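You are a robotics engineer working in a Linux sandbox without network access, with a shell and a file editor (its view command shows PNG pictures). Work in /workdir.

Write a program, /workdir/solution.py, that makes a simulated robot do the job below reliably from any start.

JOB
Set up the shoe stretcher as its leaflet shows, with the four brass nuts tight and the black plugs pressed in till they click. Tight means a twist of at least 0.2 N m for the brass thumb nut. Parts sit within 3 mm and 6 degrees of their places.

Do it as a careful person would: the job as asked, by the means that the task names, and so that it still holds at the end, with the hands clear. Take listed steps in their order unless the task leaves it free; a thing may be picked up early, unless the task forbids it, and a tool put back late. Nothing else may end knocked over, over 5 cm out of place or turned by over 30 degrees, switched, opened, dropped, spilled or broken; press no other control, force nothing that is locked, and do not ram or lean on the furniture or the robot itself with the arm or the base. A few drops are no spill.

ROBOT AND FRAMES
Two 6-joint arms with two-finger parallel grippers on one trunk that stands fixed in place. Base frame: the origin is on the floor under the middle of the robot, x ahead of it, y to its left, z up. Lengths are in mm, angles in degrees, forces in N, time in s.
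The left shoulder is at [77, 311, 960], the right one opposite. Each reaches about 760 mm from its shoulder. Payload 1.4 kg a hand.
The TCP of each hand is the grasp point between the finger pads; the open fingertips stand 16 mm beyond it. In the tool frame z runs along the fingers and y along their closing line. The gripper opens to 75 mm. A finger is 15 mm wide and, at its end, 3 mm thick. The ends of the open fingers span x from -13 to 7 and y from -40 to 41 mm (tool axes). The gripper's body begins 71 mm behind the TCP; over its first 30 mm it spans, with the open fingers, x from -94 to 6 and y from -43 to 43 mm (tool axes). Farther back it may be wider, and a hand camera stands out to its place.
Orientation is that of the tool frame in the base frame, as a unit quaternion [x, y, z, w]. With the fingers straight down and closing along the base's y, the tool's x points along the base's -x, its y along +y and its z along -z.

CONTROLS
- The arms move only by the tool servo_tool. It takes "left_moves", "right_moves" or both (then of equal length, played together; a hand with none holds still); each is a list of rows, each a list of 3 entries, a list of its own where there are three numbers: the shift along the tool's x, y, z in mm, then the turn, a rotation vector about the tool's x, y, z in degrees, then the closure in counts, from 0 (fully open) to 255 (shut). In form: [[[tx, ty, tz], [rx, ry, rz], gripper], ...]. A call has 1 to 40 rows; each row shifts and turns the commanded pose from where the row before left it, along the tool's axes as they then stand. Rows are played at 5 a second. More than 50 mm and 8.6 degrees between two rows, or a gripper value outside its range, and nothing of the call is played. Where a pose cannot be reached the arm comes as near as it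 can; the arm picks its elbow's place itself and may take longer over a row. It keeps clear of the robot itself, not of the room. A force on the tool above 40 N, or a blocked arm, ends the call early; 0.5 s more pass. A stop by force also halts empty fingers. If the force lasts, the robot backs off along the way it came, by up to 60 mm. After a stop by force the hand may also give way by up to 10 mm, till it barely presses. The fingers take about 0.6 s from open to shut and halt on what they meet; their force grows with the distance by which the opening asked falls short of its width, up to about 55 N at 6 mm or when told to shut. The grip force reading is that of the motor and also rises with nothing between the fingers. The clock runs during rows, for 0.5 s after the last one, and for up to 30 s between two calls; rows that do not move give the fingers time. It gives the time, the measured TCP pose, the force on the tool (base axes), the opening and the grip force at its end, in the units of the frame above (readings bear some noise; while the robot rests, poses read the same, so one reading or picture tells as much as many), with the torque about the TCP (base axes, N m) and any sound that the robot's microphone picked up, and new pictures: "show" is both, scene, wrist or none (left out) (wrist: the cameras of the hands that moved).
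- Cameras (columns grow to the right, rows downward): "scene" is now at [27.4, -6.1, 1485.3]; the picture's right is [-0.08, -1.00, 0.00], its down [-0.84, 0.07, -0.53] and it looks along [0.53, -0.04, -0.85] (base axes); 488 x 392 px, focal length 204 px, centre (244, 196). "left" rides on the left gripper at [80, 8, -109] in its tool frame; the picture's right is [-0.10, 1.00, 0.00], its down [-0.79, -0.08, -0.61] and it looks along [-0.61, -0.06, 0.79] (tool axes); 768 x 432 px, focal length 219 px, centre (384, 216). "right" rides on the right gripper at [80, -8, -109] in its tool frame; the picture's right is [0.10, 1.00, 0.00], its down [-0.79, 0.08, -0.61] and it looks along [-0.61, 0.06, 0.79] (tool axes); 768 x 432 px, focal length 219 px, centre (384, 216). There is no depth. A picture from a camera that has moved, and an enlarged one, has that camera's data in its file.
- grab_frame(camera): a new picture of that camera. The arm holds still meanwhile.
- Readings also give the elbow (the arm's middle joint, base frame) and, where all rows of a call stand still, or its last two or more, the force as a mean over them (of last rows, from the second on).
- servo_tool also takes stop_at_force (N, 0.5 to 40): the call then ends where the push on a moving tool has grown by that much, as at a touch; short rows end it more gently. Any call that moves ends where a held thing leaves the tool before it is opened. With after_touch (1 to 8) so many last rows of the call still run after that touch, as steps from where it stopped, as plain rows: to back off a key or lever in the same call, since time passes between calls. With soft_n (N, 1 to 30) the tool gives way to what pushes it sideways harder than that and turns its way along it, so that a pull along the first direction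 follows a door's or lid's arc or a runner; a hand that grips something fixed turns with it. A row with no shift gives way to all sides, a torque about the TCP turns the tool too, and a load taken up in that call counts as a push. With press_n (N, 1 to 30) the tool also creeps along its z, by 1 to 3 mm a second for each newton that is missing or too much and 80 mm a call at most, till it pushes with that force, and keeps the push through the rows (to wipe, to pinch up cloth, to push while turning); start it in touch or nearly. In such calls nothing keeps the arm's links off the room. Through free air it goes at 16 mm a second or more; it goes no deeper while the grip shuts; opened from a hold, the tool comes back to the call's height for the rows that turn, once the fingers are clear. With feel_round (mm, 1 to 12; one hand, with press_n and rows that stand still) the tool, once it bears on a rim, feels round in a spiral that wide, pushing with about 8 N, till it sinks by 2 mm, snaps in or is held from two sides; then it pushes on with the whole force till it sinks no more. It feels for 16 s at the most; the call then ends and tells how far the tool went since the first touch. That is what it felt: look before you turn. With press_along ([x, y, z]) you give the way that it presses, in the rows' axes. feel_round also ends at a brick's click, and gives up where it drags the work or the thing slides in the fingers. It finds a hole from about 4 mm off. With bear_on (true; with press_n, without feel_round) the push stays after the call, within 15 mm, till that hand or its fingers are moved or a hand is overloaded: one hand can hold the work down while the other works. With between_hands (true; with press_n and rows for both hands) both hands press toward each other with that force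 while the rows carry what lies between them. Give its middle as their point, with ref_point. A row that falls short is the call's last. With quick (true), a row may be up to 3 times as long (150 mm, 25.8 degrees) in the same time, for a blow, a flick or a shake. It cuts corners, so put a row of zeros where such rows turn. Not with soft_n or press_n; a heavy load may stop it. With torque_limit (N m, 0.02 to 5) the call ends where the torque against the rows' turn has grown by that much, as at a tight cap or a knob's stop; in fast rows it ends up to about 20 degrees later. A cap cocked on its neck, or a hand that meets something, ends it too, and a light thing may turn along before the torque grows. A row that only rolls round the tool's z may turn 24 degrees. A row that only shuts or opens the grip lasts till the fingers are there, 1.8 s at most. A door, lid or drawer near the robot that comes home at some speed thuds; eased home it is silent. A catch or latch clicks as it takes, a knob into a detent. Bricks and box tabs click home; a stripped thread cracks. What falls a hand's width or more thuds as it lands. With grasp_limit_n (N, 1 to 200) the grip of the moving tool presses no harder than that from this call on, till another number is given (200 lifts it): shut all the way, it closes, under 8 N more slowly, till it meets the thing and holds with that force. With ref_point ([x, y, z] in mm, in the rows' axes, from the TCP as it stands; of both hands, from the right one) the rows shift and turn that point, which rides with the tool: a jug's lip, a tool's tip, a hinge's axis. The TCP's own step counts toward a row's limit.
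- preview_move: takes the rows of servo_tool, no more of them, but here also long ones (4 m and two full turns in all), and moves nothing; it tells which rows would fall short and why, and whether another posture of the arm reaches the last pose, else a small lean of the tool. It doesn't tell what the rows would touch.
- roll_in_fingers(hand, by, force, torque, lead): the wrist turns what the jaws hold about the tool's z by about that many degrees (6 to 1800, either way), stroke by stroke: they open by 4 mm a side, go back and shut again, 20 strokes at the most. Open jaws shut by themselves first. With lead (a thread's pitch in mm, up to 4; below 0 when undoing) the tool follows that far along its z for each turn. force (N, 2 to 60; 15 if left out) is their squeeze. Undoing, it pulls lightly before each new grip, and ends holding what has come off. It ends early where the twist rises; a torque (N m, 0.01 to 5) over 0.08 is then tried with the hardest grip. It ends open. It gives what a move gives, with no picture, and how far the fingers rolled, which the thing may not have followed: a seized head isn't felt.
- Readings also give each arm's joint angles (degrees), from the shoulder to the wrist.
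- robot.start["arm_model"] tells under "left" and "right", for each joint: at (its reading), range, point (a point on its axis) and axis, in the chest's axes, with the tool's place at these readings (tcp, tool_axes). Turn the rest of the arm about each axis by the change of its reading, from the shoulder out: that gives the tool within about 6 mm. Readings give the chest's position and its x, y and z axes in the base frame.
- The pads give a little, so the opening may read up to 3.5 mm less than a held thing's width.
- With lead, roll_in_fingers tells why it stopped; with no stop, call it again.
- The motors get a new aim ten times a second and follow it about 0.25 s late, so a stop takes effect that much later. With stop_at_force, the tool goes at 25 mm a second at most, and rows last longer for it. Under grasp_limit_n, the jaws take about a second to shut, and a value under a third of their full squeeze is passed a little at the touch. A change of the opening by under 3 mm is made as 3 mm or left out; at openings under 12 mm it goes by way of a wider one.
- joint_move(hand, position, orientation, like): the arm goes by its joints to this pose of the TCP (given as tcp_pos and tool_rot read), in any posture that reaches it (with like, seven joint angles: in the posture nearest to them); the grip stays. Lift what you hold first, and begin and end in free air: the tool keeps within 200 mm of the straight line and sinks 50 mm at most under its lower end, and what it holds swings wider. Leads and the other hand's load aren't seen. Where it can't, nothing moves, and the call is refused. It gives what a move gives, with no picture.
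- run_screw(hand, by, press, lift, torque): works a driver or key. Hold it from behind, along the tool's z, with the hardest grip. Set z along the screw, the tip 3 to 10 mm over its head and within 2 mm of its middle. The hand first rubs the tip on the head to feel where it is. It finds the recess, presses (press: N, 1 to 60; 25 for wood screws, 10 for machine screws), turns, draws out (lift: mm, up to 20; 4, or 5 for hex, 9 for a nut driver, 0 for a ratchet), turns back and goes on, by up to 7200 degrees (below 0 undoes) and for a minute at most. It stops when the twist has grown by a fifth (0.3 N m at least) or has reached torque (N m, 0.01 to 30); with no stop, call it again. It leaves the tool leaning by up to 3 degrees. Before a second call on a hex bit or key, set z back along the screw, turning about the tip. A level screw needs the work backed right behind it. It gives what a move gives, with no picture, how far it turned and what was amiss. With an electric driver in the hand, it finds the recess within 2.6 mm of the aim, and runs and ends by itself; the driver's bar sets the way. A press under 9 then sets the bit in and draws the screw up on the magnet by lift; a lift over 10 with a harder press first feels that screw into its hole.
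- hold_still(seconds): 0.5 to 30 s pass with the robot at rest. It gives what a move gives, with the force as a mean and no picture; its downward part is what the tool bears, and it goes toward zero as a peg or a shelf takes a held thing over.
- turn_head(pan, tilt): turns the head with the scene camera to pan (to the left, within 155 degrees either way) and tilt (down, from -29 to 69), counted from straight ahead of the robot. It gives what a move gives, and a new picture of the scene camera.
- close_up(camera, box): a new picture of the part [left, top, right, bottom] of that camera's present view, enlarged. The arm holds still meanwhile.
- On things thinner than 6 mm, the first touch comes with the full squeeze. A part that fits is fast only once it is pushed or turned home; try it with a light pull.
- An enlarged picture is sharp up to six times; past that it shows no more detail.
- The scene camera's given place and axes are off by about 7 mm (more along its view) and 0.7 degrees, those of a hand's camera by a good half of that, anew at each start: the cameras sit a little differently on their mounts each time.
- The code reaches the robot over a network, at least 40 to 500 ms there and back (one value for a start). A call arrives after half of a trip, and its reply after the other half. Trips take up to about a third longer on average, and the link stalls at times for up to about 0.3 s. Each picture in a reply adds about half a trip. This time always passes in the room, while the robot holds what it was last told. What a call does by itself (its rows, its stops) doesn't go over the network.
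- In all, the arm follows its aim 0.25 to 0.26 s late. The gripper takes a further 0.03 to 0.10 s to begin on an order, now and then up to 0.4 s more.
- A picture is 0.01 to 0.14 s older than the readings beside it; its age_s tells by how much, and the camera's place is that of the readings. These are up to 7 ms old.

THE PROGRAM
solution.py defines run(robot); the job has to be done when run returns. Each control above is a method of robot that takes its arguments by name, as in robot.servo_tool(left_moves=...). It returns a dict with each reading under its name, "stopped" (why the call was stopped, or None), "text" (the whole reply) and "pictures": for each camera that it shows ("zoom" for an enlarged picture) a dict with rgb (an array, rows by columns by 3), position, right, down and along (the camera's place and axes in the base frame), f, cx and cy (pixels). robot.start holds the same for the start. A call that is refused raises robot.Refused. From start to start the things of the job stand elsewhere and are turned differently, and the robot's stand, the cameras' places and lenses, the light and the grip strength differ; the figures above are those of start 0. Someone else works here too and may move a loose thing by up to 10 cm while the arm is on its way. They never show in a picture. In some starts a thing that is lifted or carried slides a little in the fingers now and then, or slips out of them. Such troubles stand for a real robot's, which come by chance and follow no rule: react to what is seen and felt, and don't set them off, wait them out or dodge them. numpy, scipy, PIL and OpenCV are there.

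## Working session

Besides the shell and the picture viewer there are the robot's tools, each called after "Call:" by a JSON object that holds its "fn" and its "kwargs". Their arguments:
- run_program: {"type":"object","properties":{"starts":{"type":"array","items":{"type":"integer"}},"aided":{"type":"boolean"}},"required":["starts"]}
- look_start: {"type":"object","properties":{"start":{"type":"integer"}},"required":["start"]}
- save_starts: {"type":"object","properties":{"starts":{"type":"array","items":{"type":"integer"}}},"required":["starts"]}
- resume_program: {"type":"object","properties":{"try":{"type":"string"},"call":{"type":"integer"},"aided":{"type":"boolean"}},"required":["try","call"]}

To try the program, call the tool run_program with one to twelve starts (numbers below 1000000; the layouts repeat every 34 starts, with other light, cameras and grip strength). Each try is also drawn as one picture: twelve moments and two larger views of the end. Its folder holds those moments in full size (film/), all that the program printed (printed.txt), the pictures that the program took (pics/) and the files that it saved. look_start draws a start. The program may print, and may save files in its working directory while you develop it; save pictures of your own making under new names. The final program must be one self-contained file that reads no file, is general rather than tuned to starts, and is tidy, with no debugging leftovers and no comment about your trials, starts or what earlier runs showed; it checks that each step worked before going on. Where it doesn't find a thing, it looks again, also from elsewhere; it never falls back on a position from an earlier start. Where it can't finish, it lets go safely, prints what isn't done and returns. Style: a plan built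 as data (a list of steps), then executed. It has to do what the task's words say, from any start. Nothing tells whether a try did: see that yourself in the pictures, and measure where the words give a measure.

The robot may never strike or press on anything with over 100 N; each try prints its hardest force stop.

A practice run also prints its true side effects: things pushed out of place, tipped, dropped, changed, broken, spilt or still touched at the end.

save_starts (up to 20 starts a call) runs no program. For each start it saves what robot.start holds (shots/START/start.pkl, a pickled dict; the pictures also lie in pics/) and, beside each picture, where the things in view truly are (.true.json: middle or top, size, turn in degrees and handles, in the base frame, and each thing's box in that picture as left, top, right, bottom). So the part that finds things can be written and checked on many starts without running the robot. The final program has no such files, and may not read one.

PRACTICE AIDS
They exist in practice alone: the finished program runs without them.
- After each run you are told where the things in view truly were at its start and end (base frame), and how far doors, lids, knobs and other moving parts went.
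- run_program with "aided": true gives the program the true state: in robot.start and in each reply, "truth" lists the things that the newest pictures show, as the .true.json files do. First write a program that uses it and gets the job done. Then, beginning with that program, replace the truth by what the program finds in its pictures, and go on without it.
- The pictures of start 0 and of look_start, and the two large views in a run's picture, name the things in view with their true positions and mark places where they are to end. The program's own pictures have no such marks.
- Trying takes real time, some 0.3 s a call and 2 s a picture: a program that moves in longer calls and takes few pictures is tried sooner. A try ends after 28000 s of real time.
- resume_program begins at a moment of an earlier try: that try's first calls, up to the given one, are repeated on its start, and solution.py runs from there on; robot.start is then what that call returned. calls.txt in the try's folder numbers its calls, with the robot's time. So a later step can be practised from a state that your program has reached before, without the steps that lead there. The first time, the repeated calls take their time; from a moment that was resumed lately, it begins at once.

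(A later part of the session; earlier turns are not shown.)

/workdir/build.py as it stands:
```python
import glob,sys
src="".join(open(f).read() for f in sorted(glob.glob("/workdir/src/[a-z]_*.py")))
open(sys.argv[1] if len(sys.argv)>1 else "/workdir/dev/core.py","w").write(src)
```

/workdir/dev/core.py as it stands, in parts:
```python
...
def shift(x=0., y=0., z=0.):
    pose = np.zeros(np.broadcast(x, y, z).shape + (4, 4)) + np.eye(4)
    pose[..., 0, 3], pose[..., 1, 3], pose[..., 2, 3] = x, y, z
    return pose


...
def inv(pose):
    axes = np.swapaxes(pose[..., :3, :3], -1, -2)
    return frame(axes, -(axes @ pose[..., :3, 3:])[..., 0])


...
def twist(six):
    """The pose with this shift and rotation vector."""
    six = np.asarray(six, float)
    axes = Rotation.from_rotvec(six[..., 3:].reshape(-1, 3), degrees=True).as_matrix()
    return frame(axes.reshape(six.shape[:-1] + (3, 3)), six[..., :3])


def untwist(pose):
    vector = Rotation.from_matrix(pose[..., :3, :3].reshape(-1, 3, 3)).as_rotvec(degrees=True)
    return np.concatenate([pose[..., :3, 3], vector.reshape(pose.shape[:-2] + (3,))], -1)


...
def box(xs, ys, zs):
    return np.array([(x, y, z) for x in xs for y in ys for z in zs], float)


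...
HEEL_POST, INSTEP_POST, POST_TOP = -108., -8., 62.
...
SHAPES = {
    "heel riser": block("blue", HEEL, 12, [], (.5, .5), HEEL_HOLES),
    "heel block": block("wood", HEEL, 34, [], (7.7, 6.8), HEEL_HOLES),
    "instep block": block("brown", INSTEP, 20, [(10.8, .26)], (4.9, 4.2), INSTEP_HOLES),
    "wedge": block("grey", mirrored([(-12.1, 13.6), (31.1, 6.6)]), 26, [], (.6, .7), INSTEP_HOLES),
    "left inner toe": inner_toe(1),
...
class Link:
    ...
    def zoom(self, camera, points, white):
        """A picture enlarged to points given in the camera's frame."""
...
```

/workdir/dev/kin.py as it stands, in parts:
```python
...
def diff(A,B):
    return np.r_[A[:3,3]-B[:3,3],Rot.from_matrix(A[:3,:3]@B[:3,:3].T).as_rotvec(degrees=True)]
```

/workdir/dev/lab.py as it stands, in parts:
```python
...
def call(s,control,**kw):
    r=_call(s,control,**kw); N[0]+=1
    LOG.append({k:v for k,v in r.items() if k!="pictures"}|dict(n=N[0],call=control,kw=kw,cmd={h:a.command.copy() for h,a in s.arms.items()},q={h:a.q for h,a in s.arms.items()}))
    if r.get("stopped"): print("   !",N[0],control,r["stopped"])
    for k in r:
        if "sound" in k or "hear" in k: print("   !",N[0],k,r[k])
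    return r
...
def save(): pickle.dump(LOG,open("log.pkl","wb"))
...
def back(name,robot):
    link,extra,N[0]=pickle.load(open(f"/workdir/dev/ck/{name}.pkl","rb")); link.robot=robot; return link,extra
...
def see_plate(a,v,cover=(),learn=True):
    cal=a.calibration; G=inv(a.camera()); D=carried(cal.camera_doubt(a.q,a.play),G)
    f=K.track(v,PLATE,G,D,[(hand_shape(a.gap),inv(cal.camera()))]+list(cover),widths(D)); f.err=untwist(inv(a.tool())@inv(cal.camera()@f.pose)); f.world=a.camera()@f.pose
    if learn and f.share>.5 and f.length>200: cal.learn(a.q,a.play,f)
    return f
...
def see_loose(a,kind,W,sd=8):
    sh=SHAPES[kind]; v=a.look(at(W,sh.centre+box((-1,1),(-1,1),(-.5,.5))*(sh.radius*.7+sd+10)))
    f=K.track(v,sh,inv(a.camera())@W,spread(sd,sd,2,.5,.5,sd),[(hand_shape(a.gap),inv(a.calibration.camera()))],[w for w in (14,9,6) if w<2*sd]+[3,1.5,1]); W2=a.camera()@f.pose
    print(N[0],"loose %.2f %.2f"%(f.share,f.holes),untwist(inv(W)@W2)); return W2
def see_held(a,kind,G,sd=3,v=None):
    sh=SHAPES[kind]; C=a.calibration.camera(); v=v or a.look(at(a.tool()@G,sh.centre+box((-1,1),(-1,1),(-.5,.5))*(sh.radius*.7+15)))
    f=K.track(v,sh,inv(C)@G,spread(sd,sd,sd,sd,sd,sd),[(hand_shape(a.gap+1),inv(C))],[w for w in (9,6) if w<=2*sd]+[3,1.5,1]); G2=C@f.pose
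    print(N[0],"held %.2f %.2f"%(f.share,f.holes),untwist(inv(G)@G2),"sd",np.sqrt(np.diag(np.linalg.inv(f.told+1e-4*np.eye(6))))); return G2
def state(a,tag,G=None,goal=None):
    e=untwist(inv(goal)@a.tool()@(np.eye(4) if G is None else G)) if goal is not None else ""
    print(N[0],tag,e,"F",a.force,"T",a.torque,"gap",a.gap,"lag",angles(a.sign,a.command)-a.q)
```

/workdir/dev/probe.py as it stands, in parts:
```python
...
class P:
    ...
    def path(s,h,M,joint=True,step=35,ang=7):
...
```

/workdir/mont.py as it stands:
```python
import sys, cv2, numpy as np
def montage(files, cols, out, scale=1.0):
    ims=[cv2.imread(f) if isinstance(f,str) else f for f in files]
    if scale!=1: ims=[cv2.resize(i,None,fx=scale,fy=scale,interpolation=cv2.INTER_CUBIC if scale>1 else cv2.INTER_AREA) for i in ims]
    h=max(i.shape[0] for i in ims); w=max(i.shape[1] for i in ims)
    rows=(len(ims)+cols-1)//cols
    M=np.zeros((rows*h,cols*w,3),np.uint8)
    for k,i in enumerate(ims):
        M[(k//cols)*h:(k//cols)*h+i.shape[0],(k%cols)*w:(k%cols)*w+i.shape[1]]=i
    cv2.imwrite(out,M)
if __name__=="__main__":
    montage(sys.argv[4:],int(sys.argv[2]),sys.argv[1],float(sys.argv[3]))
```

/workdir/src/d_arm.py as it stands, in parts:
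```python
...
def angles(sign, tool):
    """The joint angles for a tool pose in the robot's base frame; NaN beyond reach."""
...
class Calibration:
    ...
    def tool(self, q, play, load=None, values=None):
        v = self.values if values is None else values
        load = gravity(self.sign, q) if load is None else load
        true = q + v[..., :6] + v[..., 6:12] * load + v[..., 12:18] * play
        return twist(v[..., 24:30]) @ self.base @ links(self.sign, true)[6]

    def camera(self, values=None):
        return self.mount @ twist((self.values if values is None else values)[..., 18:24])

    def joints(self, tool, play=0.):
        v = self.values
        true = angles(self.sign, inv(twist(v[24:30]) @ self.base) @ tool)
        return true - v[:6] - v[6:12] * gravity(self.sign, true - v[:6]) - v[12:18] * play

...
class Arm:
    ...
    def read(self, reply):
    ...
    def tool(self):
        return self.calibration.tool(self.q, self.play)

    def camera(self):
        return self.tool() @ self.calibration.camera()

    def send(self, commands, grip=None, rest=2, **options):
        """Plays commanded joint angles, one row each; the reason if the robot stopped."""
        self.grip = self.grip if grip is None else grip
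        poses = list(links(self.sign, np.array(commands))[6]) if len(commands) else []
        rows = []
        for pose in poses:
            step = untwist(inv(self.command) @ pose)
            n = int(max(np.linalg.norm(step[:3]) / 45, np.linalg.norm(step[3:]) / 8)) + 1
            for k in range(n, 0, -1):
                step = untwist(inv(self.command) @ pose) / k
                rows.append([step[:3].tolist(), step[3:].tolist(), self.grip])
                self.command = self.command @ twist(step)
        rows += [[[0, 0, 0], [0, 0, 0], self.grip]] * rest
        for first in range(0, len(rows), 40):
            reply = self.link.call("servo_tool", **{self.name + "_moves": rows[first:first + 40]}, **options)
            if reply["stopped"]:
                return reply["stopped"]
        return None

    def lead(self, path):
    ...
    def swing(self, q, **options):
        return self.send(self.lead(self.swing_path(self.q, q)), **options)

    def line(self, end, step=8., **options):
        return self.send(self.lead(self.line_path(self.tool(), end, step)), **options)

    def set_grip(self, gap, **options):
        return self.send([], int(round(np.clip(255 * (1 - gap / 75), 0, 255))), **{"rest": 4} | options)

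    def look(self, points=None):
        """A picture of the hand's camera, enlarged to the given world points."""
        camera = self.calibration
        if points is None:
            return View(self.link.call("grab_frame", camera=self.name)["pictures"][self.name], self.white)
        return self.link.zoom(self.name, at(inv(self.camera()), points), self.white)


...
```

View /workdir/v/a.png

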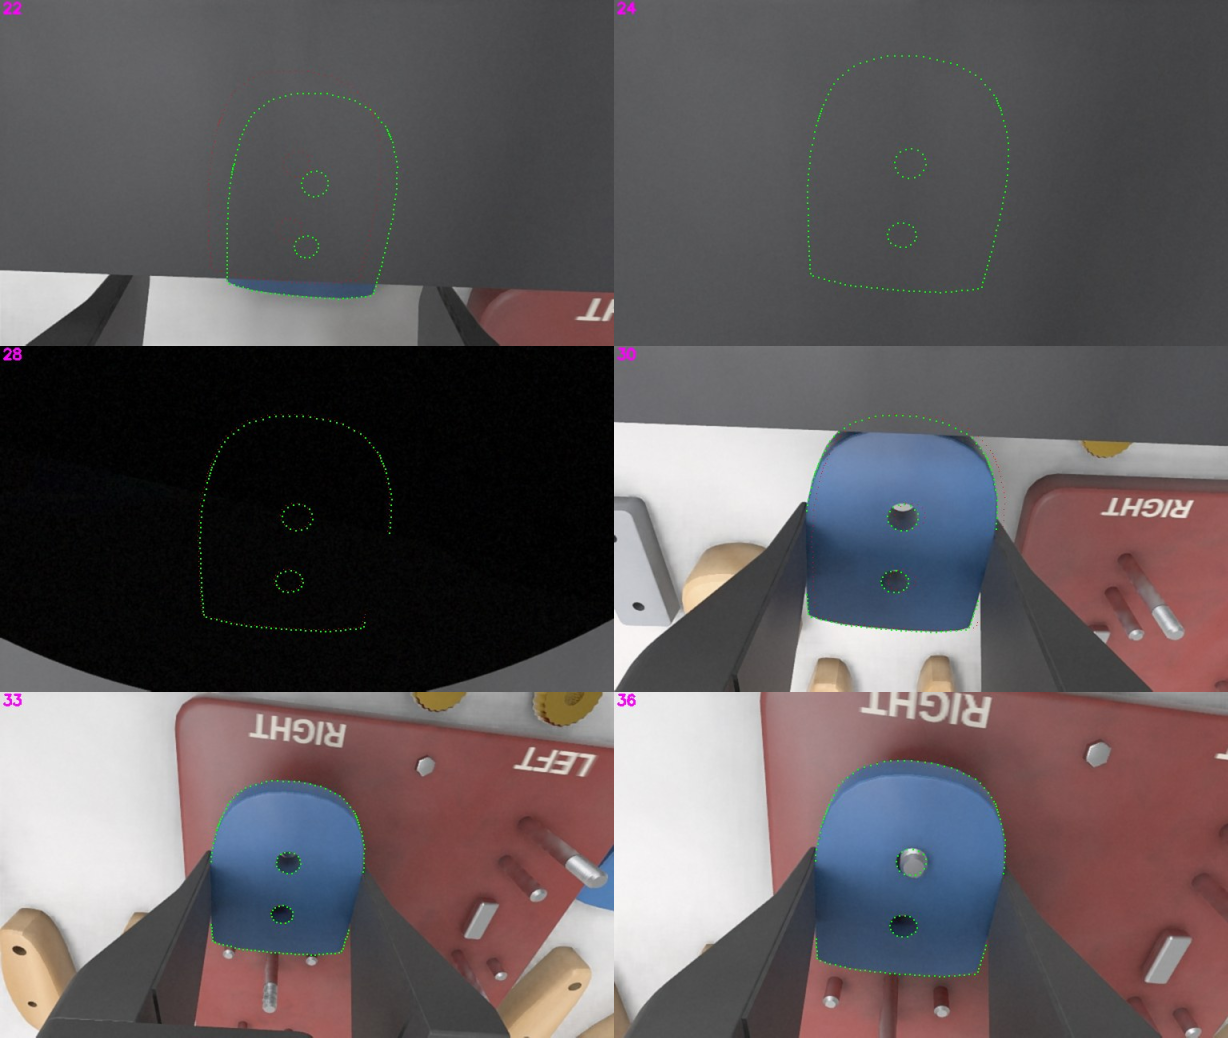

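```bash
cd /workdir; python3 - <<'E'
import re
s=open("src/d_arm.py").read()
s=s.replace('''            if reply["stopped"]:
                return reply["stopped"]
        return None
''','''            if "commanded pose is now the measured one" in reply["text"] + (reply["stopped"] or ""):
                self.command = self.measured
            if reply["stopped"]:
                return reply["stopped"]
        return None
''').replace('''        camera = self.calibration
        if points''','''        if points''')
open("src/d_arm.py","w").write(s)
s=open("dev/lab.py").read()
s+='''
def txt():
    r=LOG[-1]; print("     EXTRA",{k:v for k,v in r.items() if not (k.startswith(("left_","right_","chest","head","right joints","left joints")) or k in("text","kw","cmd","q","n","call","stopped"))},[l for l in r["text"].split("\\n") if l.split(":")[0] not in r])
def down(a): return (inv(a.tool())[:3,:3]@[0,0,-1.]).tolist()
'''
open("dev/lab.py","w").write(s)
E
python3 build.py
cat > solution.py <<'E'
import sys; sys.path.insert(0,"/workdir/dev")
from lab import *
def run(robot):
    L,(B,G)=back("riser7",robot); a=L.arms["right"]; cal=a.calibration
    kind="heel riser"
    goal=shift(HEEL_POST,-66,POST_TOP)
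    a.line(shift(z=4)@goal@inv(G),5,rest=3); state(a,"hover",G,goal)
    def look():
        nonlocal G
        v=a.look(box((-150,0),(-125,0),(0,70))); G=see_held(a,kind,G,1,v); f=see_plate(a,v,[(SHAPES[kind],inv(cal.camera())@G)],False); print("    plate %.2f %.2f"%(f.share,f.holes),"=> true",untwist(inv(f.world@goal)@a.tool()@G))
    look()
    for k in range(5):
        a.send([],rest=3,press_n=8,feel_round=3,press_along=down(a)); txt(); state(a,"felt",G,goal); look()
        if (a.tool()@G)[2,3]<2: break
    a.send([],rest=5,press_n=8,press_along=down(a)); txt(); state(a,"press",G,goal)
    a.send([],rest=5); state(a,"rest",G,goal)
    a.set_grip(75); state(a,"open",G,goal)
    a.line(shift(z=120)@a.tool(),15); W=see_loose(a,kind,shift(HEEL_POST,-66,0),2)
    b=L.arms["left"]
    for q in ([-10,5,95,70,90,100.],[-10,5,95,70,90,-100.],[30,5,95,110,90,100.],[30,5,95,110,90,-100.]):
        b.swing(np.array(q)); b.look()
    save()
E
```

```text
(no output)
```

Call:
{"fn": "resume_program", "kwargs": {"try": "018_start7", "call": 31}}

```text
start 7: the program ran to its end; ended at 163 s after 25 calls; force stops 0; side effects: none; picture: runs/019_start7/film.png
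truly, at the start (base frame, mm): left outer toe half middle [448.0, 246.0, 753.0], turned -103.0 degrees; left inner toe half middle [442.0, 140.0, 753.0], turned -94.0 degrees; spreader wedge middle [373.0, 400.0, 753.0], turned -6.0 degrees; instep block middle [484.0, 376.0, 750.0], turned -162.0 degrees; heel riser middle [286.0, 141.0, 746.0], turned -97.0 degrees; heel block middle [194.0, 226.0, 757.0], turned 2.0 degrees; right outer toe half middle [446.0, -263.0, 753.0], turned -99.0 degrees; right inner toe half middle [444.0, -177.0, 753.0], turned -82.0 degrees; spreader wedge middle [606.0, -311.0, 753.0], turned -27.0 degrees; instep block middle [512.0, -376.0, 750.0], turned -83.0 degrees; heel riser middle [295.0, -188.0, 746.0], turned -91.0 degrees; heel block middle [311.0, -308.0, 757.0], turned -84.0 degrees; pressure plug middle [608.0, 346.0, 749.0], turned 42.0 degrees; pressure plug middle [245.0, 397.0, 749.0], turned -87.0 degrees; brass thumb nut middle [196.0, -115.0, 747.0], turned 177.0 degrees; brass thumb nut middle [189.0, 151.0, 747.0], turned 21.0 degrees
truly, at the end (base frame, mm): left outer toe half middle [448.0, 246.0, 753.0], turned -103.0 degrees; left inner toe half middle [442.0, 140.0, 753.0], turned -94.0 degrees; spreader wedge middle [373.0, 400.0, 753.0], turned -6.0 degrees; instep block middle [484.0, 376.0, 750.0], turned -162.0 degrees; heel riser middle [286.0, 141.0, 746.0], turned -97.0 degrees; heel block middle [194.0, 226.0, 757.0], turned 2.0 degrees; right outer toe half middle [446.0, -263.0, 753.0], turned -99.0 degrees; right inner toe half middle [444.0, -177.0, 753.0], turned -82.0 degrees; spreader wedge middle [606.0, -311.0, 753.0], turned -27.0 degrees; instep block middle [512.0, -376.0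, 750.0], turned -83.0 degrees; heel riser middle [328.0, -108.0, 769.0], turned -84.0 degrees; heel block middle [311.0, -308.0, 757.0], turned -84.0 degrees; pressure plug middle [608.0, 346.0, 749.0], turned 42.0 degrees; pressure plug middle [245.0, 397.0, 749.0], turned -87.0 degrees; brass thumb nut middle [196.0, -115.0, 747.0], turned 177.0 degrees; brass thumb nut middle [189.0, 151.0, 747.0], turned 21.0 degrees
ue [-2.76 -1.22  1.67 -0.19  0.19 -0.03]
     EXTRA {'clock': 68.7, 'the right tool went since the first touch': [0.0, -0.2, -0.1]} []
34 felt [-2.75 -0.32  0.05  0.08  0.17  0.58] F [ 0.6   0.75 10.07] T [ 0.03  0.01 -0.01] gap 57.0 lag [-0.33  1.04  0.23 -0.26  1.42 -0.35]
35 held 1.00 1.00 [-0.04 -0.01  0.1   0.01  0.2   0.03] sd [0.15 0.08 0.28 0.4  0.3  0.21]
    plate 0.96 1.00 => true [-2.74 -1.2   0.51  0.27  0.66  0.45]
     EXTRA {'clock': 85.7, 'the right tool went since the first touch': [0.1, -0.2, -0.1]} []
36 felt [-2.71 -0.93 -0.43  0.56  0.63  0.77] F [ 0.15  0.21 10.23] T [ 0.11 -0.01  0.08] gap 57.0 lag [ 0.09  1.12 -0.03  0.05  1.93  0.16]
37 held 1.00 1.00 [-0.02  0.02  0.03 -0.01  0.11 -0.01] sd [0.15 0.08 0.28 0.4  0.3  0.21]
    plate 1.00 1.00 => true [-2.77 -1.25  0.52  0.91  0.96  0.65]
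     EXTRA {'clock': 102.7, 'the right tool went since the first touch': [0.0, -0.3, -0.1]} []
38 felt [-2.97 -1.11 -0.71  0.57  0.76  0.73] F [ 0.26  0.25 10.16] T [0.09 0.   0.02] gap 57.0 lag [ 0.05  1.21 -0.15  0.15  1.96  0.15]
39 held 1.00 1.00 [-0.02 -0.01  0.06 -0.05  0.14 -0.02] sd [0.15 0.08 0.27 0.4  0.3  0.21]
    plate 0.98 1.00 => true [-2.7  -1.44  0.58  0.86  1.08  0.62]
     EXTRA {'clock': 119.7, 'the right tool went since the first touch': [0.1, -0.2, -0.1]} []
40 felt [-2.76 -0.9  -0.51  0.53  0.89  0.73] F [ 0.24  0.15 10.22] T [0.12 0.01 0.08] gap 57.0 lag [ 0.07  1.11 -0.04  0.03  1.95  0.15]
41 held 1.00 1.00 [-0.02 -0.01  0.01 -0.    0.08  0.02] sd [0.15 0.08 0.27 0.4  0.3  0.21]
    plate 0.99 1.00 => true [-2.7  -1.74  0.49  0.76  1.17  0.6 ]
     EXTRA {'clock': 136.7, 'the right tool went since the first touch': [0.0, -0.3, 0.0]} []
42 felt [-3.25 -1.33 -1.07  0.57  0.9   0.69] F [ 0.37  0.48 10.21] T [0.09 0.01 0.08] gap 57.0 lag [ 0.11  1.36 -0.39  0.38  1.91  0.06]
43 held 1.00 1.00 [-0.01 -0.03  0.04 -0.06  0.15 -0.  ] sd [0.15 0.08 0.27 0.4  0.29 0.21]
    plate 0.89 0.36 => true [-4.54 -1.47  1.    0.63  1.11  0.57]
     EXTRA {'clock': 138.6} []
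44 press [-3.26 -1.36 -1.04  0.51  1.05  0.7 ] F [-1.23 -2.21  9.38] T [0.09 0.05 0.02] gap 57.0 lag [ 0.11  1.36 -0.39  0.38  1.91  0.06]
45 rest [-3.17 -1.38 -1.03  0.51  1.04  0.7 ] F [-1.25 -1.92  9.63] T [0.1  0.04 0.02] gap 57.0 lag [ 0.09  1.36 -0.38  0.39  1.9   0.1 ]
46 open [-0.6  -3.86 -8.59 -0.6   0.72  0.69] F [ 0.24 -0.72  3.48] T [-0.01  0.14  0.03] gap 75.0 lag [ 0.06 -0.09 -0.42  1.26  0.65  0.08]
48 loose 0.03 0.16 [-0.95  0.48 -0.27 -0.   -0.01  0.76]
```

```bash
cd /workdir; ls runs/019_start7/pics; python3 mont.py v/a.png 2 0.8 $(ls runs/019_start7/pics/*left.png | tail -4)
```

```text
044_zoom.json
044_zoom.png
047_zoom.json
047_zoom.png
050_zoom.json
050_zoom.png
053_zoom.json
053_zoom.png
056_zoom.json
056_zoom.png
059_zoom.json
059_zoom.png
065_zoom.json
065_zoom.png
067_left.json
067_left.png
070_left.json
070_left.png
072_left.json
072_left.png
074_left.json
074_left.png
```

View /workdir/v/a.png

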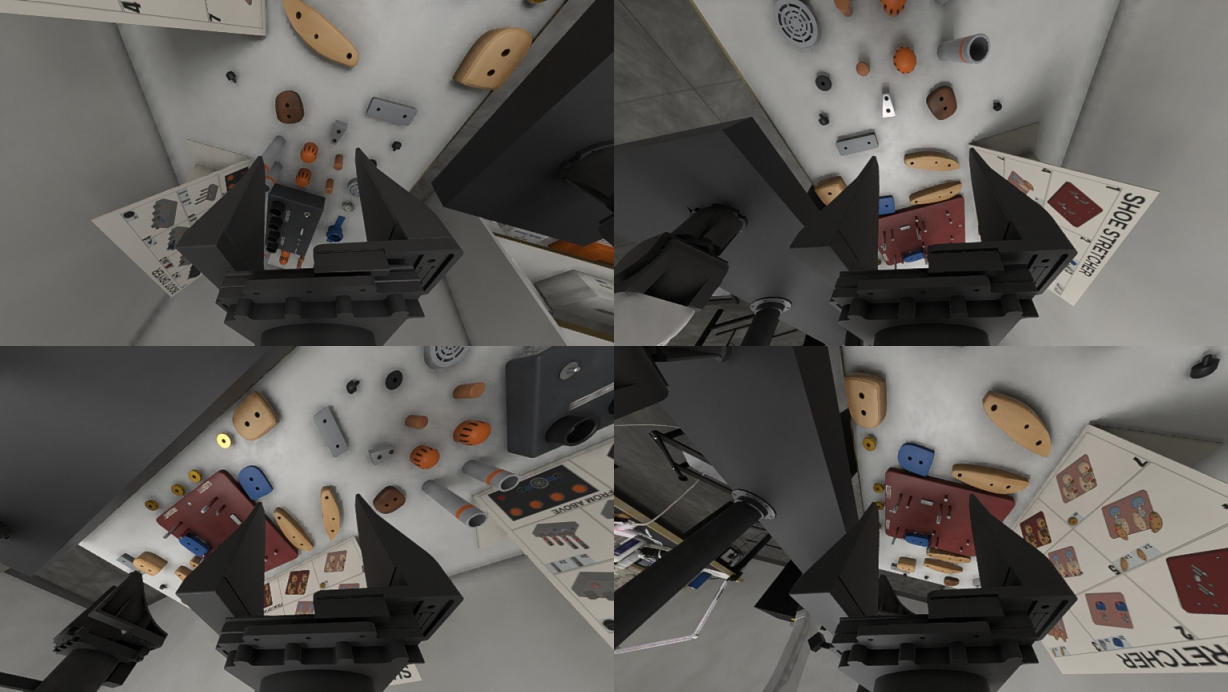

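```bash
cd /workdir; cat dev/t1.py | head -30; cat > /tmp/slab.py <<'E'
import sys; sys.path.insert(0,"/workdir/dev")
from core import *
import pickle,json,glob
from PIL import Image
np.set_printoptions(precision=1,suppress=True)
def load(png):
    j=json.load(open(png[:-4]+".json")); return j,np.array(Image.open(png).convert("RGB"))
link,B,n=pickle.load(open("dev/ck/cal7.pkl","rb")); cal=link.arms["right"].calibration
L=pickle.load(open("runs/018_start7/log.pkl","rb"))
print(sorted(glob.glob("runs/018_start7/pics/*.png")))
j,im=load("runs/018_start7/pics/"+sorted(glob.glob("runs/018_start7/pics/*zoom.png"))[1].split("/")[-1]); print(j)
print(inv(B)[:3,3], cal.values[24:30])
for r in L:
    if r["call"]=="close_up": print(r["n"],(inv(B)@cal.tool(r["q"]["right"],np.zeros(6))@cal.camera())[:3,3])
E
python3 /tmp/slab.py
```

```text
import core as K, pickle, numpy as np, time, cv2, json
import kin, data
np.set_printoptions(precision=2,suppress=True,linewidth=200)
def load(f,white=None):
    j=json.load(open(f[:-4]+".json")); j["rgb"]=cv2.imread(f)[...,::-1]; v=K.View(j,white); v.raw=j["rgb"]; return v
if __name__=="__main__":
  for st in (3,7):
    C=pickle.load(open(f"cal_008_start{st}.pkl","rb"))
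    for h in C:
        s=K.SIDES[h]; cal=K.Calibration(s,K.inv(C[h]["PL"])); print(h,K.untwist(K.inv(cal.mount)@C[h]["mount"])); t=time.time(); out=[]
        q=C[h]["D"][3]["q"]; assert np.allclose(K.links(s,q)[6],kin.fk(h,q)) and np.allclose(K.angles(s,kin.fk(h,q)),q) and np.allclose(K.gravity(s,q),data.gravity(h,q))
        for d in C[h]["D"]:
            v=load(d["f"]); q,p=d["q"],d["s"]; cam=cal.tool(q,p)@cal.camera(); G=K.inv(cam); D=K.carried(cal.camera_doubt(q,p),G)
            sd=np.sqrt(D[:3,:3].trace()+D[3:,3:].trace()*2**2); w=[x for x in (40,28,20,14,9,6,3) if x<2.5*sd+3]+[1.5,1]
            f=K.track(v,K.PLATE,G,D,[(K.hand_shape(75),K.inv(cal.camera()))],w); e=K.untwist(K.inv(cal.camera()@f.pose)) if 0 else K.untwist(K.inv(cal.tool(q,p))@K.inv(cal.camera()@f.pose))
            out.append((sd,f.share,f.holes,f.length,np.linalg.norm(e[:3])))
            if f.share>.45 and f.length>200: cal.learn(q,p,f)
        print(np.array(out).T[:,:16]); print("late",np.median(np.array(out)[16:],0),len(cal.views),time.time()-t); print(cal.values.reshape(5,6)); print(np.sqrt(np.diag(cal.doubt))[18:24],C[h]["c"][18:24])
        pickle.dump(cal,open(f"calk_{st}_{h}.pkl","wb"))
['runs/018_start7/pics/022_right.png', 'runs/018_start7/pics/026_zoom.png', 'runs/018_start7/pics/029_zoom.png', 'runs/018_start7/pics/031_zoom.png', 'runs/018_start7/pics/033_zoom.png', 'runs/018_start7/pics/036_zoom.png', 'runs/018_start7/pics/038_zoom.png', 'runs/018_start7/pics/042_zoom.png', 'runs/018_start7/pics/046_zoom.png']
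{'position': [116.9, -225.2, 929.1], 'right': [-0.0151, 0.9999, -0.0028], 'down': [0.8065, 0.0138, 0.591], 'along': [0.591, 0.0066, -0.8067], 'f': 680.5, 'cx': 366.9, 'cy': 419.6, 'age_s': 0.027}
[380.6 -12.8 757. ] [ 5.6  6.9  3.9 -0.1 -1.   0. ]
20 [ 199.3 -194.8  879.2]
22 [ 125.7 -218.2  929.7]
24 [ 130.8 -211.5  895.3]
26 [ 130.8 -211.5  870.7]
28 [ 130.5 -211.6  870.3]
30 [ 129.7 -212.1  969.3]
33 [204.8 -86.9 949.7]
36 [210.9 -87.  933.7]
```

```bash
cd /workdir; cat > /tmp/slab.py <<'E'
import sys; sys.path.insert(0,"/workdir/dev")
from core import *
from t1 import load
import pickle,json,glob
link,B,n=pickle.load(open("dev/ck/cal7.pkl","rb")); cal=link.arms["right"].calibration
L={r["n"]:r for r in pickle.load(open("runs/018_start7/log.pkl","rb"))}
def ray(C,v,u): d=C[:3,:3]@np.r_[(np.array(u)-v.centre)/v.f,1]; return C[:3,3],d
R=[]
for n,f,u in ((22,"029",(384,350)),(30,"038",(384,109))):
    v=load(f"runs/018_start7/pics/{f}_zoom.png"); C=inv(twist(cal.values[24:30])@cal.base)@cal.tool(L[n]["q"]["right"],np.zeros(6))@cal.camera(); o,d=ray(C,v,u); R.append((o,d)); print(o,d,[(z,(o+d*(z-o[2])/d[2])[0].round(1)) for z in (900,893,880,860)])
for st in (7,3,0):
    v=load(f"shots/{st}/pics/000_scene.png"); g=v.rgb.mean(2)[:,244]; print(st,v.given[:3,3],np.round(g[235:280]).astype(int))
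    k=235+np.argmin(np.diff(g[235:280]))+.5
    o,d=ray(v.given,v,(244,k)); print(k,[(z,(o+d*(z-o[2])/d[2])[0].round(1)) for z in (900,893,880,860,740)])
E
python3 /tmp/slab.py; python3 - <<'E'
import cv2
im=cv2.imread("/workdir/shots/7/pics/000_scene.png"); cv2.imwrite("/workdir/v/a.png",cv2.resize(im,None,fx=2.5,fy=2.5,interpolation=cv2.INTER_CUBIC))
E
```

```text
[ 122.93 -225.29  929.84] [ 0.51  0.05 -0.86] [(900, np.float64(140.8)), (893, np.float64(144.9)), (880, np.float64(152.7)), (860, np.float64(164.6))]
[ 127.58 -219.25  969.41] [ 0.34  0.06 -0.99] [(900, np.float64(151.2)), (893, np.float64(153.6)), (880, np.float64(158.0)), (860, np.float64(164.8))]
7 [  19.2   -3.2 1477.6] [ 74 111 112  85  67  92 126 128  95  77  57  51  52  53  53  53  53  53  54  54  54  55  55  55  55  55  56  55  55  55  56  56  57  57  56  56  56  57  57  57  58  58  57  57  58]
242.5 [(900, np.float64(164.8)), (893, np.float64(166.5)), (880, np.float64(169.8)), (860, np.float64(174.9)), (740, np.float64(205.1))]
3 [  16.3    3.5 1475.2] [64 64 64 65 66 67 67 68 68 69 69 69 69 71 71 71 71 71 72 73 73 74 74 74 74 74 73 73 74 75 75 74 74 75 75 74 74 74 74 75 75 75 75 75 75]
260.5 [(900, np.float64(70.2)), (893, np.float64(70.9)), (880, np.float64(72.1)), (860, np.float64(74.0)), (740, np.float64(85.2))]
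0 [  27.4   -6.1 1485.3] [135 137 142 145 138 107  43  28  47  53  51  48  48  49  49  47  48  50  51  49  49  49  50  50  48  46  53  58  58  59  60  61  62  60  59  61  63  63  63  63  63  63  63  64  64]
240.5 [(900, np.float64(237.9)), (893, np.float64(240.4)), (880, np.float64(245.1)), (860, np.float64(252.3)), (740, np.float64(295.4))]
```

View /workdir/v/a.png

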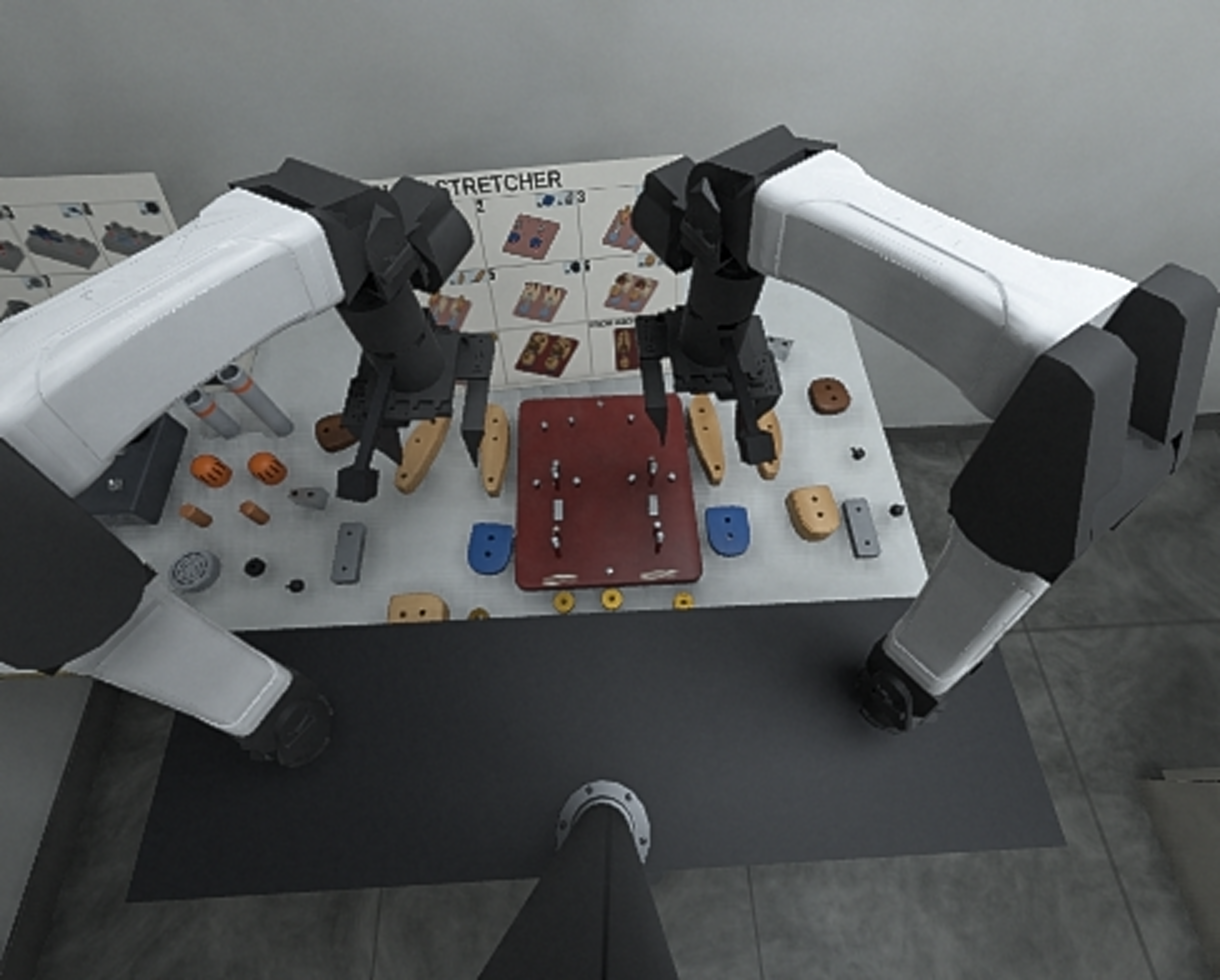

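```bash
cd /workdir
cat > solution.py <<'E'
import sys; sys.path.insert(0,"/workdir/dev")
from lab import *
def run(robot):
    L,(B,G)=back("riser7",robot); a=L.arms["right"]; cal=a.calibration
    kind="heel riser"
    goal=shift(HEEL_POST,-66,POST_TOP)
    def look():
        nonlocal G
        v=a.look(box((-150,0),(-125,0),(0,70))); G=see_held(a,kind,G,1,v); f=see_plate(a,v,[(SHAPES[kind],inv(cal.camera())@G)],False); print("    plate %.2f %.2f"%(f.share,f.holes),"=> true",untwist(inv(f.world@goal)@a.tool()@G))
    look(); bias=np.zeros(3)
    for k in range(14):
        aim=goal@shift(*-bias)
        a.line(shift(z=22)@aim@inv(G),10,rest=1)
        a.line(shift(z=-5)@aim@inv(G),5,rest=2); state(a,"try",G,goal); e=untwist(inv(goal)@a.tool()@G)
        if e[2]>-2.5: bias[:2]+=.8*e[:2]; continue
        if k<6: look()
        a.line(shift(z=-30)@goal@inv(G),5,rest=2,stop_at_force=15); state(a,"   mid",G,goal); 
        if k<3: txt()
        a.line(shift(z=-58)@goal@inv(G),5,rest=2,stop_at_force=15); state(a,"   low",G,goal)
        a.line(shift(z=10)@goal@inv(G),5,rest=1); state(a,"   out",G,goal)
        if k>7: bias+=np.r_[np.random.default_rng(k).normal(0,1.,2),0]; print("bias",bias)
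    look()
    save()
E
```

```text
(no output)
```

Call:
{"fn": "resume_program", "kwargs": {"try": "018_start7", "call": 31}}

```text
start 7: the program ran to its end; ended at 122 s after 34 calls; force stops 0; side effects: riser right is still touched; picture: runs/020_start7/film.png
truly, at the start (base frame, mm): left outer toe half middle [448.0, 246.0, 753.0], turned -103.0 degrees; left inner toe half middle [442.0, 140.0, 753.0], turned -94.0 degrees; spreader wedge middle [373.0, 400.0, 753.0], turned -6.0 degrees; instep block middle [484.0, 376.0, 750.0], turned -162.0 degrees; heel riser middle [286.0, 141.0, 746.0], turned -97.0 degrees; heel block middle [194.0, 226.0, 757.0], turned 2.0 degrees; right outer toe half middle [446.0, -263.0, 753.0], turned -99.0 degrees; right inner toe half middle [444.0, -177.0, 753.0], turned -82.0 degrees; spreader wedge middle [606.0, -311.0, 753.0], turned -27.0 degrees; instep block middle [512.0, -376.0, 750.0], turned -83.0 degrees; heel riser middle [295.0, -188.0, 746.0], turned -91.0 degrees; heel block middle [311.0, -308.0, 757.0], turned -84.0 degrees; pressure plug middle [608.0, 346.0, 749.0], turned 42.0 degrees; pressure plug middle [245.0, 397.0, 749.0], turned -87.0 degrees; brass thumb nut middle [196.0, -115.0, 747.0], turned 177.0 degrees; brass thumb nut middle [189.0, 151.0, 747.0], turned 21.0 degrees
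truly, at the end (base frame, mm): left outer toe half middle [448.0, 246.0, 753.0], turned -103.0 degrees; left inner toe half middle [442.0, 140.0, 753.0], turned -94.0 degrees; spreader wedge middle [373.0, 400.0, 753.0], turned -6.0 degrees; instep block middle [484.0, 376.0, 750.0], turned -162.0 degrees; heel riser middle [286.0, 141.0, 746.0], turned -97.0 degrees; heel block middle [194.0, 226.0, 757.0], turned 2.0 degrees; right outer toe half middle [446.0, -263.0, 753.0], turned -99.0 degrees; right inner toe half middle [444.0, -177.0, 753.0], turned -82.0 degrees; instep block middle [512.0, -376.0, 750.0], turned -83.0 degrees; heel riser middle [276.0, -86.0, 868.0], turned -90.0 degrees; heel block middle [311.0, -308.0, 757.0], turned -84.0 degrees; pressure plug middle [608.0, 346.0, 749.0], turned 42.0 degrees; pressure plug middle [245.0, 397.0, 749.0], turned -87.0 degrees; brass thumb nut middle [196.0, -115.0, 747.0], turned 177.0 degrees; brass thumb nut middle [189.0, 151.0, 747.0], turned 21.0 degrees; pressure plug middle [314.0, -431.0, 749.0], turned -157.0 degrees
-0.43 -17.24  -0.09   0.1    0.13] F [ 0.29 -0.31 13.18] T [-0.11  0.04  0.  ] gap 57.0 lag [ 0.12  2.94  1.92 -3.8   0.01  0.12]
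     EXTRA {'clock': 58.2} []
   ! 39 servo_tool stopped in row 9 (right hand): the force on the tool changed by as much as was asked; the commanded pose now lies on the row's line, as far along as the tool got
39    low [ -1.2    0.13 -28.29   0.23  -0.06   0.19] F [-0.6  0.3 -3.4] T [ 0.06 -0.09  0.03] gap 57.0 lag [ 0.31  5.69  2.47 -6.76  0.23  0.23]
40    out [ 5.55  4.07 56.98  0.57 -0.48 -0.16] F [ 0.3  1.  -4.5] T [ 0.1  -0.01  0.03] gap 57.0 lag [-0.07  1.53  6.12 -8.53  1.1   0.11]
42 try [ 5.57  3.92 43.15  0.56 -0.55 -0.06] F [ 0.41 -0.08  2.71] T [ 0.01  0.12 -0.01] gap 57.0 lag [  0.43   5.92   6.59 -10.53   1.09   0.08]
44 try [-0.26 -0.62 39.22  0.05  0.08 -0.1 ] F [2.05 0.82 1.51] T [-0.02  0.11  0.06] gap 57.0 lag [  0.47   5.42   6.45 -10.6    1.05   0.84]
46 try [ 0.41  0.03 40.11  0.14 -0.02 -0.07] F [1.33 0.46 1.66] T [-0.07  0.1   0.02] gap 57.0 lag [  0.55   5.53   6.54 -10.66   0.31   0.92]
48 try [-1.7  -1.74 39.78 -0.13  0.3  -0.09] F [1.54 0.86 1.39] T [0.01 0.13 0.06] gap 57.0 lag [  0.56   5.65   6.28 -10.89   1.08   0.96]
50 try [ 2.21  1.54 42.49  0.38 -0.36 -0.04] F [ 0.85 -0.29  2.08] T [-0.01  0.12  0.04] gap 57.0 lag [  0.54   5.96   6.59 -10.7    1.01   1.01]
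52 try [-1.72 -1.37 39.08 -0.05  0.18 -0.04] F [1.8  0.61 1.22] T [0.02 0.09 0.08] gap 57.0 lag [  0.53   5.64   6.16 -10.62   0.94   0.98]
54 try [ 1.45  1.74 42.43  0.45 -0.45 -0.05] F [ 1.12 -0.4   2.24] T [0.03 0.12 0.02] gap 57.0 lag [  0.46   6.13   6.43 -10.55   1.08   0.88]
56 try [-1.31 -0.19 40.02  0.15 -0.08  0.06] F [1.31 1.05 1.91] T [-0.04  0.14 -0.07] gap 57.0 lag [  0.54   5.8    6.23 -10.52   1.05   0.15]
58 try [ 0.5  -0.   42.96  0.16 -0.19 -0.11] F [0.82 0.72 2.3 ] T [-0.06  0.11 -0.02] gap 57.0 lag [  0.27   5.96   6.67 -11.07   0.19   0.01]
60 try [-0.47 -0.61 42.48  0.17 -0.15 -0.1 ] F [0.67 0.37 2.01] T [-0.05  0.1  -0.03] gap 57.0 lag [  0.48   6.12   6.4  -10.94   0.02   0.08]
62 try [ 1.33  0.9  43.92  0.42 -0.47 -0.08] F [0.26 0.14 2.42] T [-0.07  0.11 -0.03] gap 57.0 lag [  0.53   6.15   6.63 -10.89   0.1    0.13]
64 try [-0.06  0.01 42.85  0.27 -0.27 -0.04] F [0.72 0.3  2.3 ] T [-0.05  0.08 -0.03] gap 57.0 lag [  0.45   5.94   6.67 -10.95   0.07   0.16]
65 held 1.00 1.00 [-0.14 -0.03  0.49 -0.21  1.79  0.04] sd [0.16 0.08 0.28 0.37 0.3  0.21]
    plate 0.99 1.00 => true [ 0.03 -0.07 43.89  0.26  1.55  0.07]
```

```bash
cd /workdir; cut -c1-200 runs/020_start7/printed.txt
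```

```text
32 held 1.00 1.00 [-0.08 -0.01  0.01 -0.07 -0.17  0.  ] sd [0.15 0.08 0.27 0.39 0.29 0.21]
    plate 0.98 0.96 => true [-1.84  0.9  25.03  0.1   0.23 -0.2 ]
34 try [-3.98 -2.37 -0.09 -0.62  0.69  0.14] F [0.32 0.37 9.94] T [-0.06  0.02 -0.01] gap 57.0 lag [-0.5   1.81  1.31 -2.87 -0.06 -0.02]
36 try [ 0.35  0.26 -6.38 -0.3   0.35  0.01] F [0.25 0.58 2.37] T [-0.05  0.11 -0.01] gap 57.0 lag [-0.55  1.31  0.5  -1.09 -0.12 -0.13]
37 held 0.98 0.90 [-0.01  0.02  0.05  0.02 -0.01  0.04] sd [0.15 0.08 0.29 0.41 0.33 0.21]
    plate 0.98 0.98 => true [-0.52  0.31 -6.39 -0.16  0.45  0.15]
38    mid [ -1.02  -0.43 -17.24  -0.09   0.1    0.13] F [ 0.29 -0.31 13.18] T [-0.11  0.04  0.  ] gap 57.0 lag [ 0.12  2.94  1.92 -3.8   0.01  0.12]
     EXTRA {'clock': 58.2} []
   ! 39 servo_tool stopped in row 9 (right hand): the force on the tool changed by as much as was asked; the commanded pose now lies on the row's line, as far along as the tool got
39    low [ -1.2    0.13 -28.29   0.23  -0.06   0.19] F [-0.6  0.3 -3.4] T [ 0.06 -0.09  0.03] gap 57.0 lag [ 0.31  5.69  2.47 -6.76  0.23  0.23]
40    out [ 5.55  4.07 56.98  0.57 -0.48 -0.16] F [ 0.3  1.  -4.5] T [ 0.1  -0.01  0.03] gap 57.0 lag [-0.07  1.53  6.12 -8.53  1.1   0.11]
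42 try [ 5.57  3.92 43.15  0.56 -0.55 -0.06] F [ 0.41 -0.08  2.71] T [ 0.01  0.12 -0.01] gap 57.0 lag [  0.43   5.92   6.59 -10.53   1.09   0.08]
44 try [-0.26 -0.62 39.22  0.05  0.08 -0.1 ] F [2.05 0.82 1.51] T [-0.02  0.11  0.06] gap 57.0 lag [  0.47   5.42   6.45 -10.6    1.05   0.84]
46 try [ 0.41  0.03 40.11  0.14 -0.02 -0.07] F [1.33 0.46 1.66] T [-0.07  0.1   0.02] gap 57.0 lag [  0.55   5.53   6.54 -10.66   0.31   0.92]
48 try [-1.7  -1.74 39.78 -0.13  0.3  -0.09] F [1.54 0.86 1.39] T [0.01 0.13 0.06] gap 57.0 lag [  0.56   5.65   6.28 -10.89   1.08   0.96]
50 try [ 2.21  1.54 42.49  0.38 -0.36 -0.04] F [ 0.85 -0.29  2.08] T [-0.01  0.12  0.04] gap 57.0 lag [  0.54   5.96   6.59 -10.7    1.01   1.01]
52 try [-1.72 -1.37 39.08 -0.05  0.18 -0.04] F [1.8  0.61 1.22] T [0.02 0.09 0.08] gap 57.0 lag [  0.53   5.64   6.16 -10.62   0.94   0.98]
54 try [ 1.45  1.74 42.43  0.45 -0.45 -0.05] F [ 1.12 -0.4   2.24] T [0.03 0.12 0.02] gap 57.0 lag [  0.46   6.13   6.43 -10.55   1.08   0.88]
56 try [-1.31 -0.19 40.02  0.15 -0.08  0.06] F [1.31 1.05 1.91] T [-0.04  0.14 -0.07] gap 57.0 lag [  0.54   5.8    6.23 -10.52   1.05   0.15]
58 try [ 0.5  -0.   42.96  0.16 -0.19 -0.11] F [0.82 0.72 2.3 ] T [-0.06  0.11 -0.02] gap 57.0 lag [  0.27   5.96   6.67 -11.07   0.19   0.01]
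60 try [-0.47 -0.61 42.48  0.17 -0.15 -0.1 ] F [0.67 0.37 2.01] T [-0.05  0.1  -0.03] gap 57.0 lag [  0.48   6.12   6.4  -10.94   0.02   0.08]
62 try [ 1.33  0.9  43.92  0.42 -0.47 -0.08] F [0.26 0.14 2.42] T [-0.07  0.11 -0.03] gap 57.0 lag [  0.53   6.15   6.63 -10.89   0.1    0.13]
64 try [-0.06  0.01 42.85  0.27 -0.27 -0.04] F [0.72 0.3  2.3 ] T [-0.05  0.08 -0.03] gap 57.0 lag [  0.45   5.94   6.67 -10.95   0.07   0.16]
65 held 1.00 1.00 [-0.14 -0.03  0.49 -0.21  1.79  0.04] sd [0.16 0.08 0.28 0.37 0.3  0.21]
    plate 0.99 1.00 => true [ 0.03 -0.07 43.89  0.26  1.55  0.07]
```

```bash
cd /workdir; cat > solution.py <<'E'
import sys; sys.path.insert(0,"/workdir/dev")
from lab import *
def anchor(a,pose=None):
    pose=a.measured if pose is None else pose
    r=a.link.call("joint_move",hand=a.name,position=pose[:3,3].tolist(),orientation=Rotation.from_matrix(pose[:3,:3]).as_quat().tolist()); a.command=pose; txt()
def run(robot):
    L,(B,G)=back("riser7",robot); a=L.arms["right"]; cal=a.calibration
    kind="heel riser"
    goal=shift(HEEL_POST,-66,POST_TOP)
    def look():
        nonlocal G
        v=a.look(box((-150,0),(-125,0),(0,70))); G=see_held(a,kind,G,1,v); f=see_plate(a,v,[(SHAPES[kind],inv(cal.camera())@G)],False); print("    plate %.2f %.2f"%(f.share,f.holes),"=> true",untwist(inv(f.world@goal)@a.tool()@G))
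    def to(*xyz,rest=2):
        path=cal.joints(np.array([goal@shift(*(np.array(p)-bias))@inv(G) for p in xyz])); a.send(path+L0,rest=rest)
    state(a,"before",G,goal); anchor(a); state(a,"anchored",G,goal); a.send([],rest=3); state(a,"rest",G,goal)
    anchor(a,shift(30,20,40)@a.measured); state(a,"anchored",G,goal); a.send([],rest=3); state(a,"rest",G,goal)
    bias=np.array([-2.,-1.5,0])
    for k in range(8):
        aim=goal@shift(*-bias)
        a.line(shift(z=22)@aim@inv(G),10,rest=1)
        a.line(shift(z=-7)@aim@inv(G),5,rest=2); state(a,"try",G,goal); e=untwist(inv(goal)@a.tool()@G)
        if e[2]<-2.5: break
        bias[:2]+=.7*e[:2]
    L0=angles(1,a.command)-cal.joints(aim@shift(z=-7)@inv(G)); print(L0)
    def probe(z):
        for d in ((1,0),(-1,0),(0,1),(0,-1)):
            to((3*d[0],3*d[1],z),(7*d[0],7*d[1],z)); state(a,"side %s"%(d,),G,goal); look()
        to((0,0,z))
    probe(-7)
    to((0,0,-12),(0,0,-17),(0,0,-22)); state(a,"shoulder",G,goal); look()
    for d in ((1,0),(0,1),(.7,.7),(.7,-.7)):
        d=np.array(d)
        if (a.tool()@G)[2,3]<43: break
        to(*[(*(t*d),-22) for t in (2,4,6,4,2,0,-2,-4,-6,-4,-2,0)]); state(a,"sweep",G,goal)
    probe(-21)
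    for z in range(-26,-66,-10):
        to((0,0,z),(0,0,z-5)); state(a,"down %d"%(z-5),G,goal)
    look()
    save()
E
```

```text
(no output)
```

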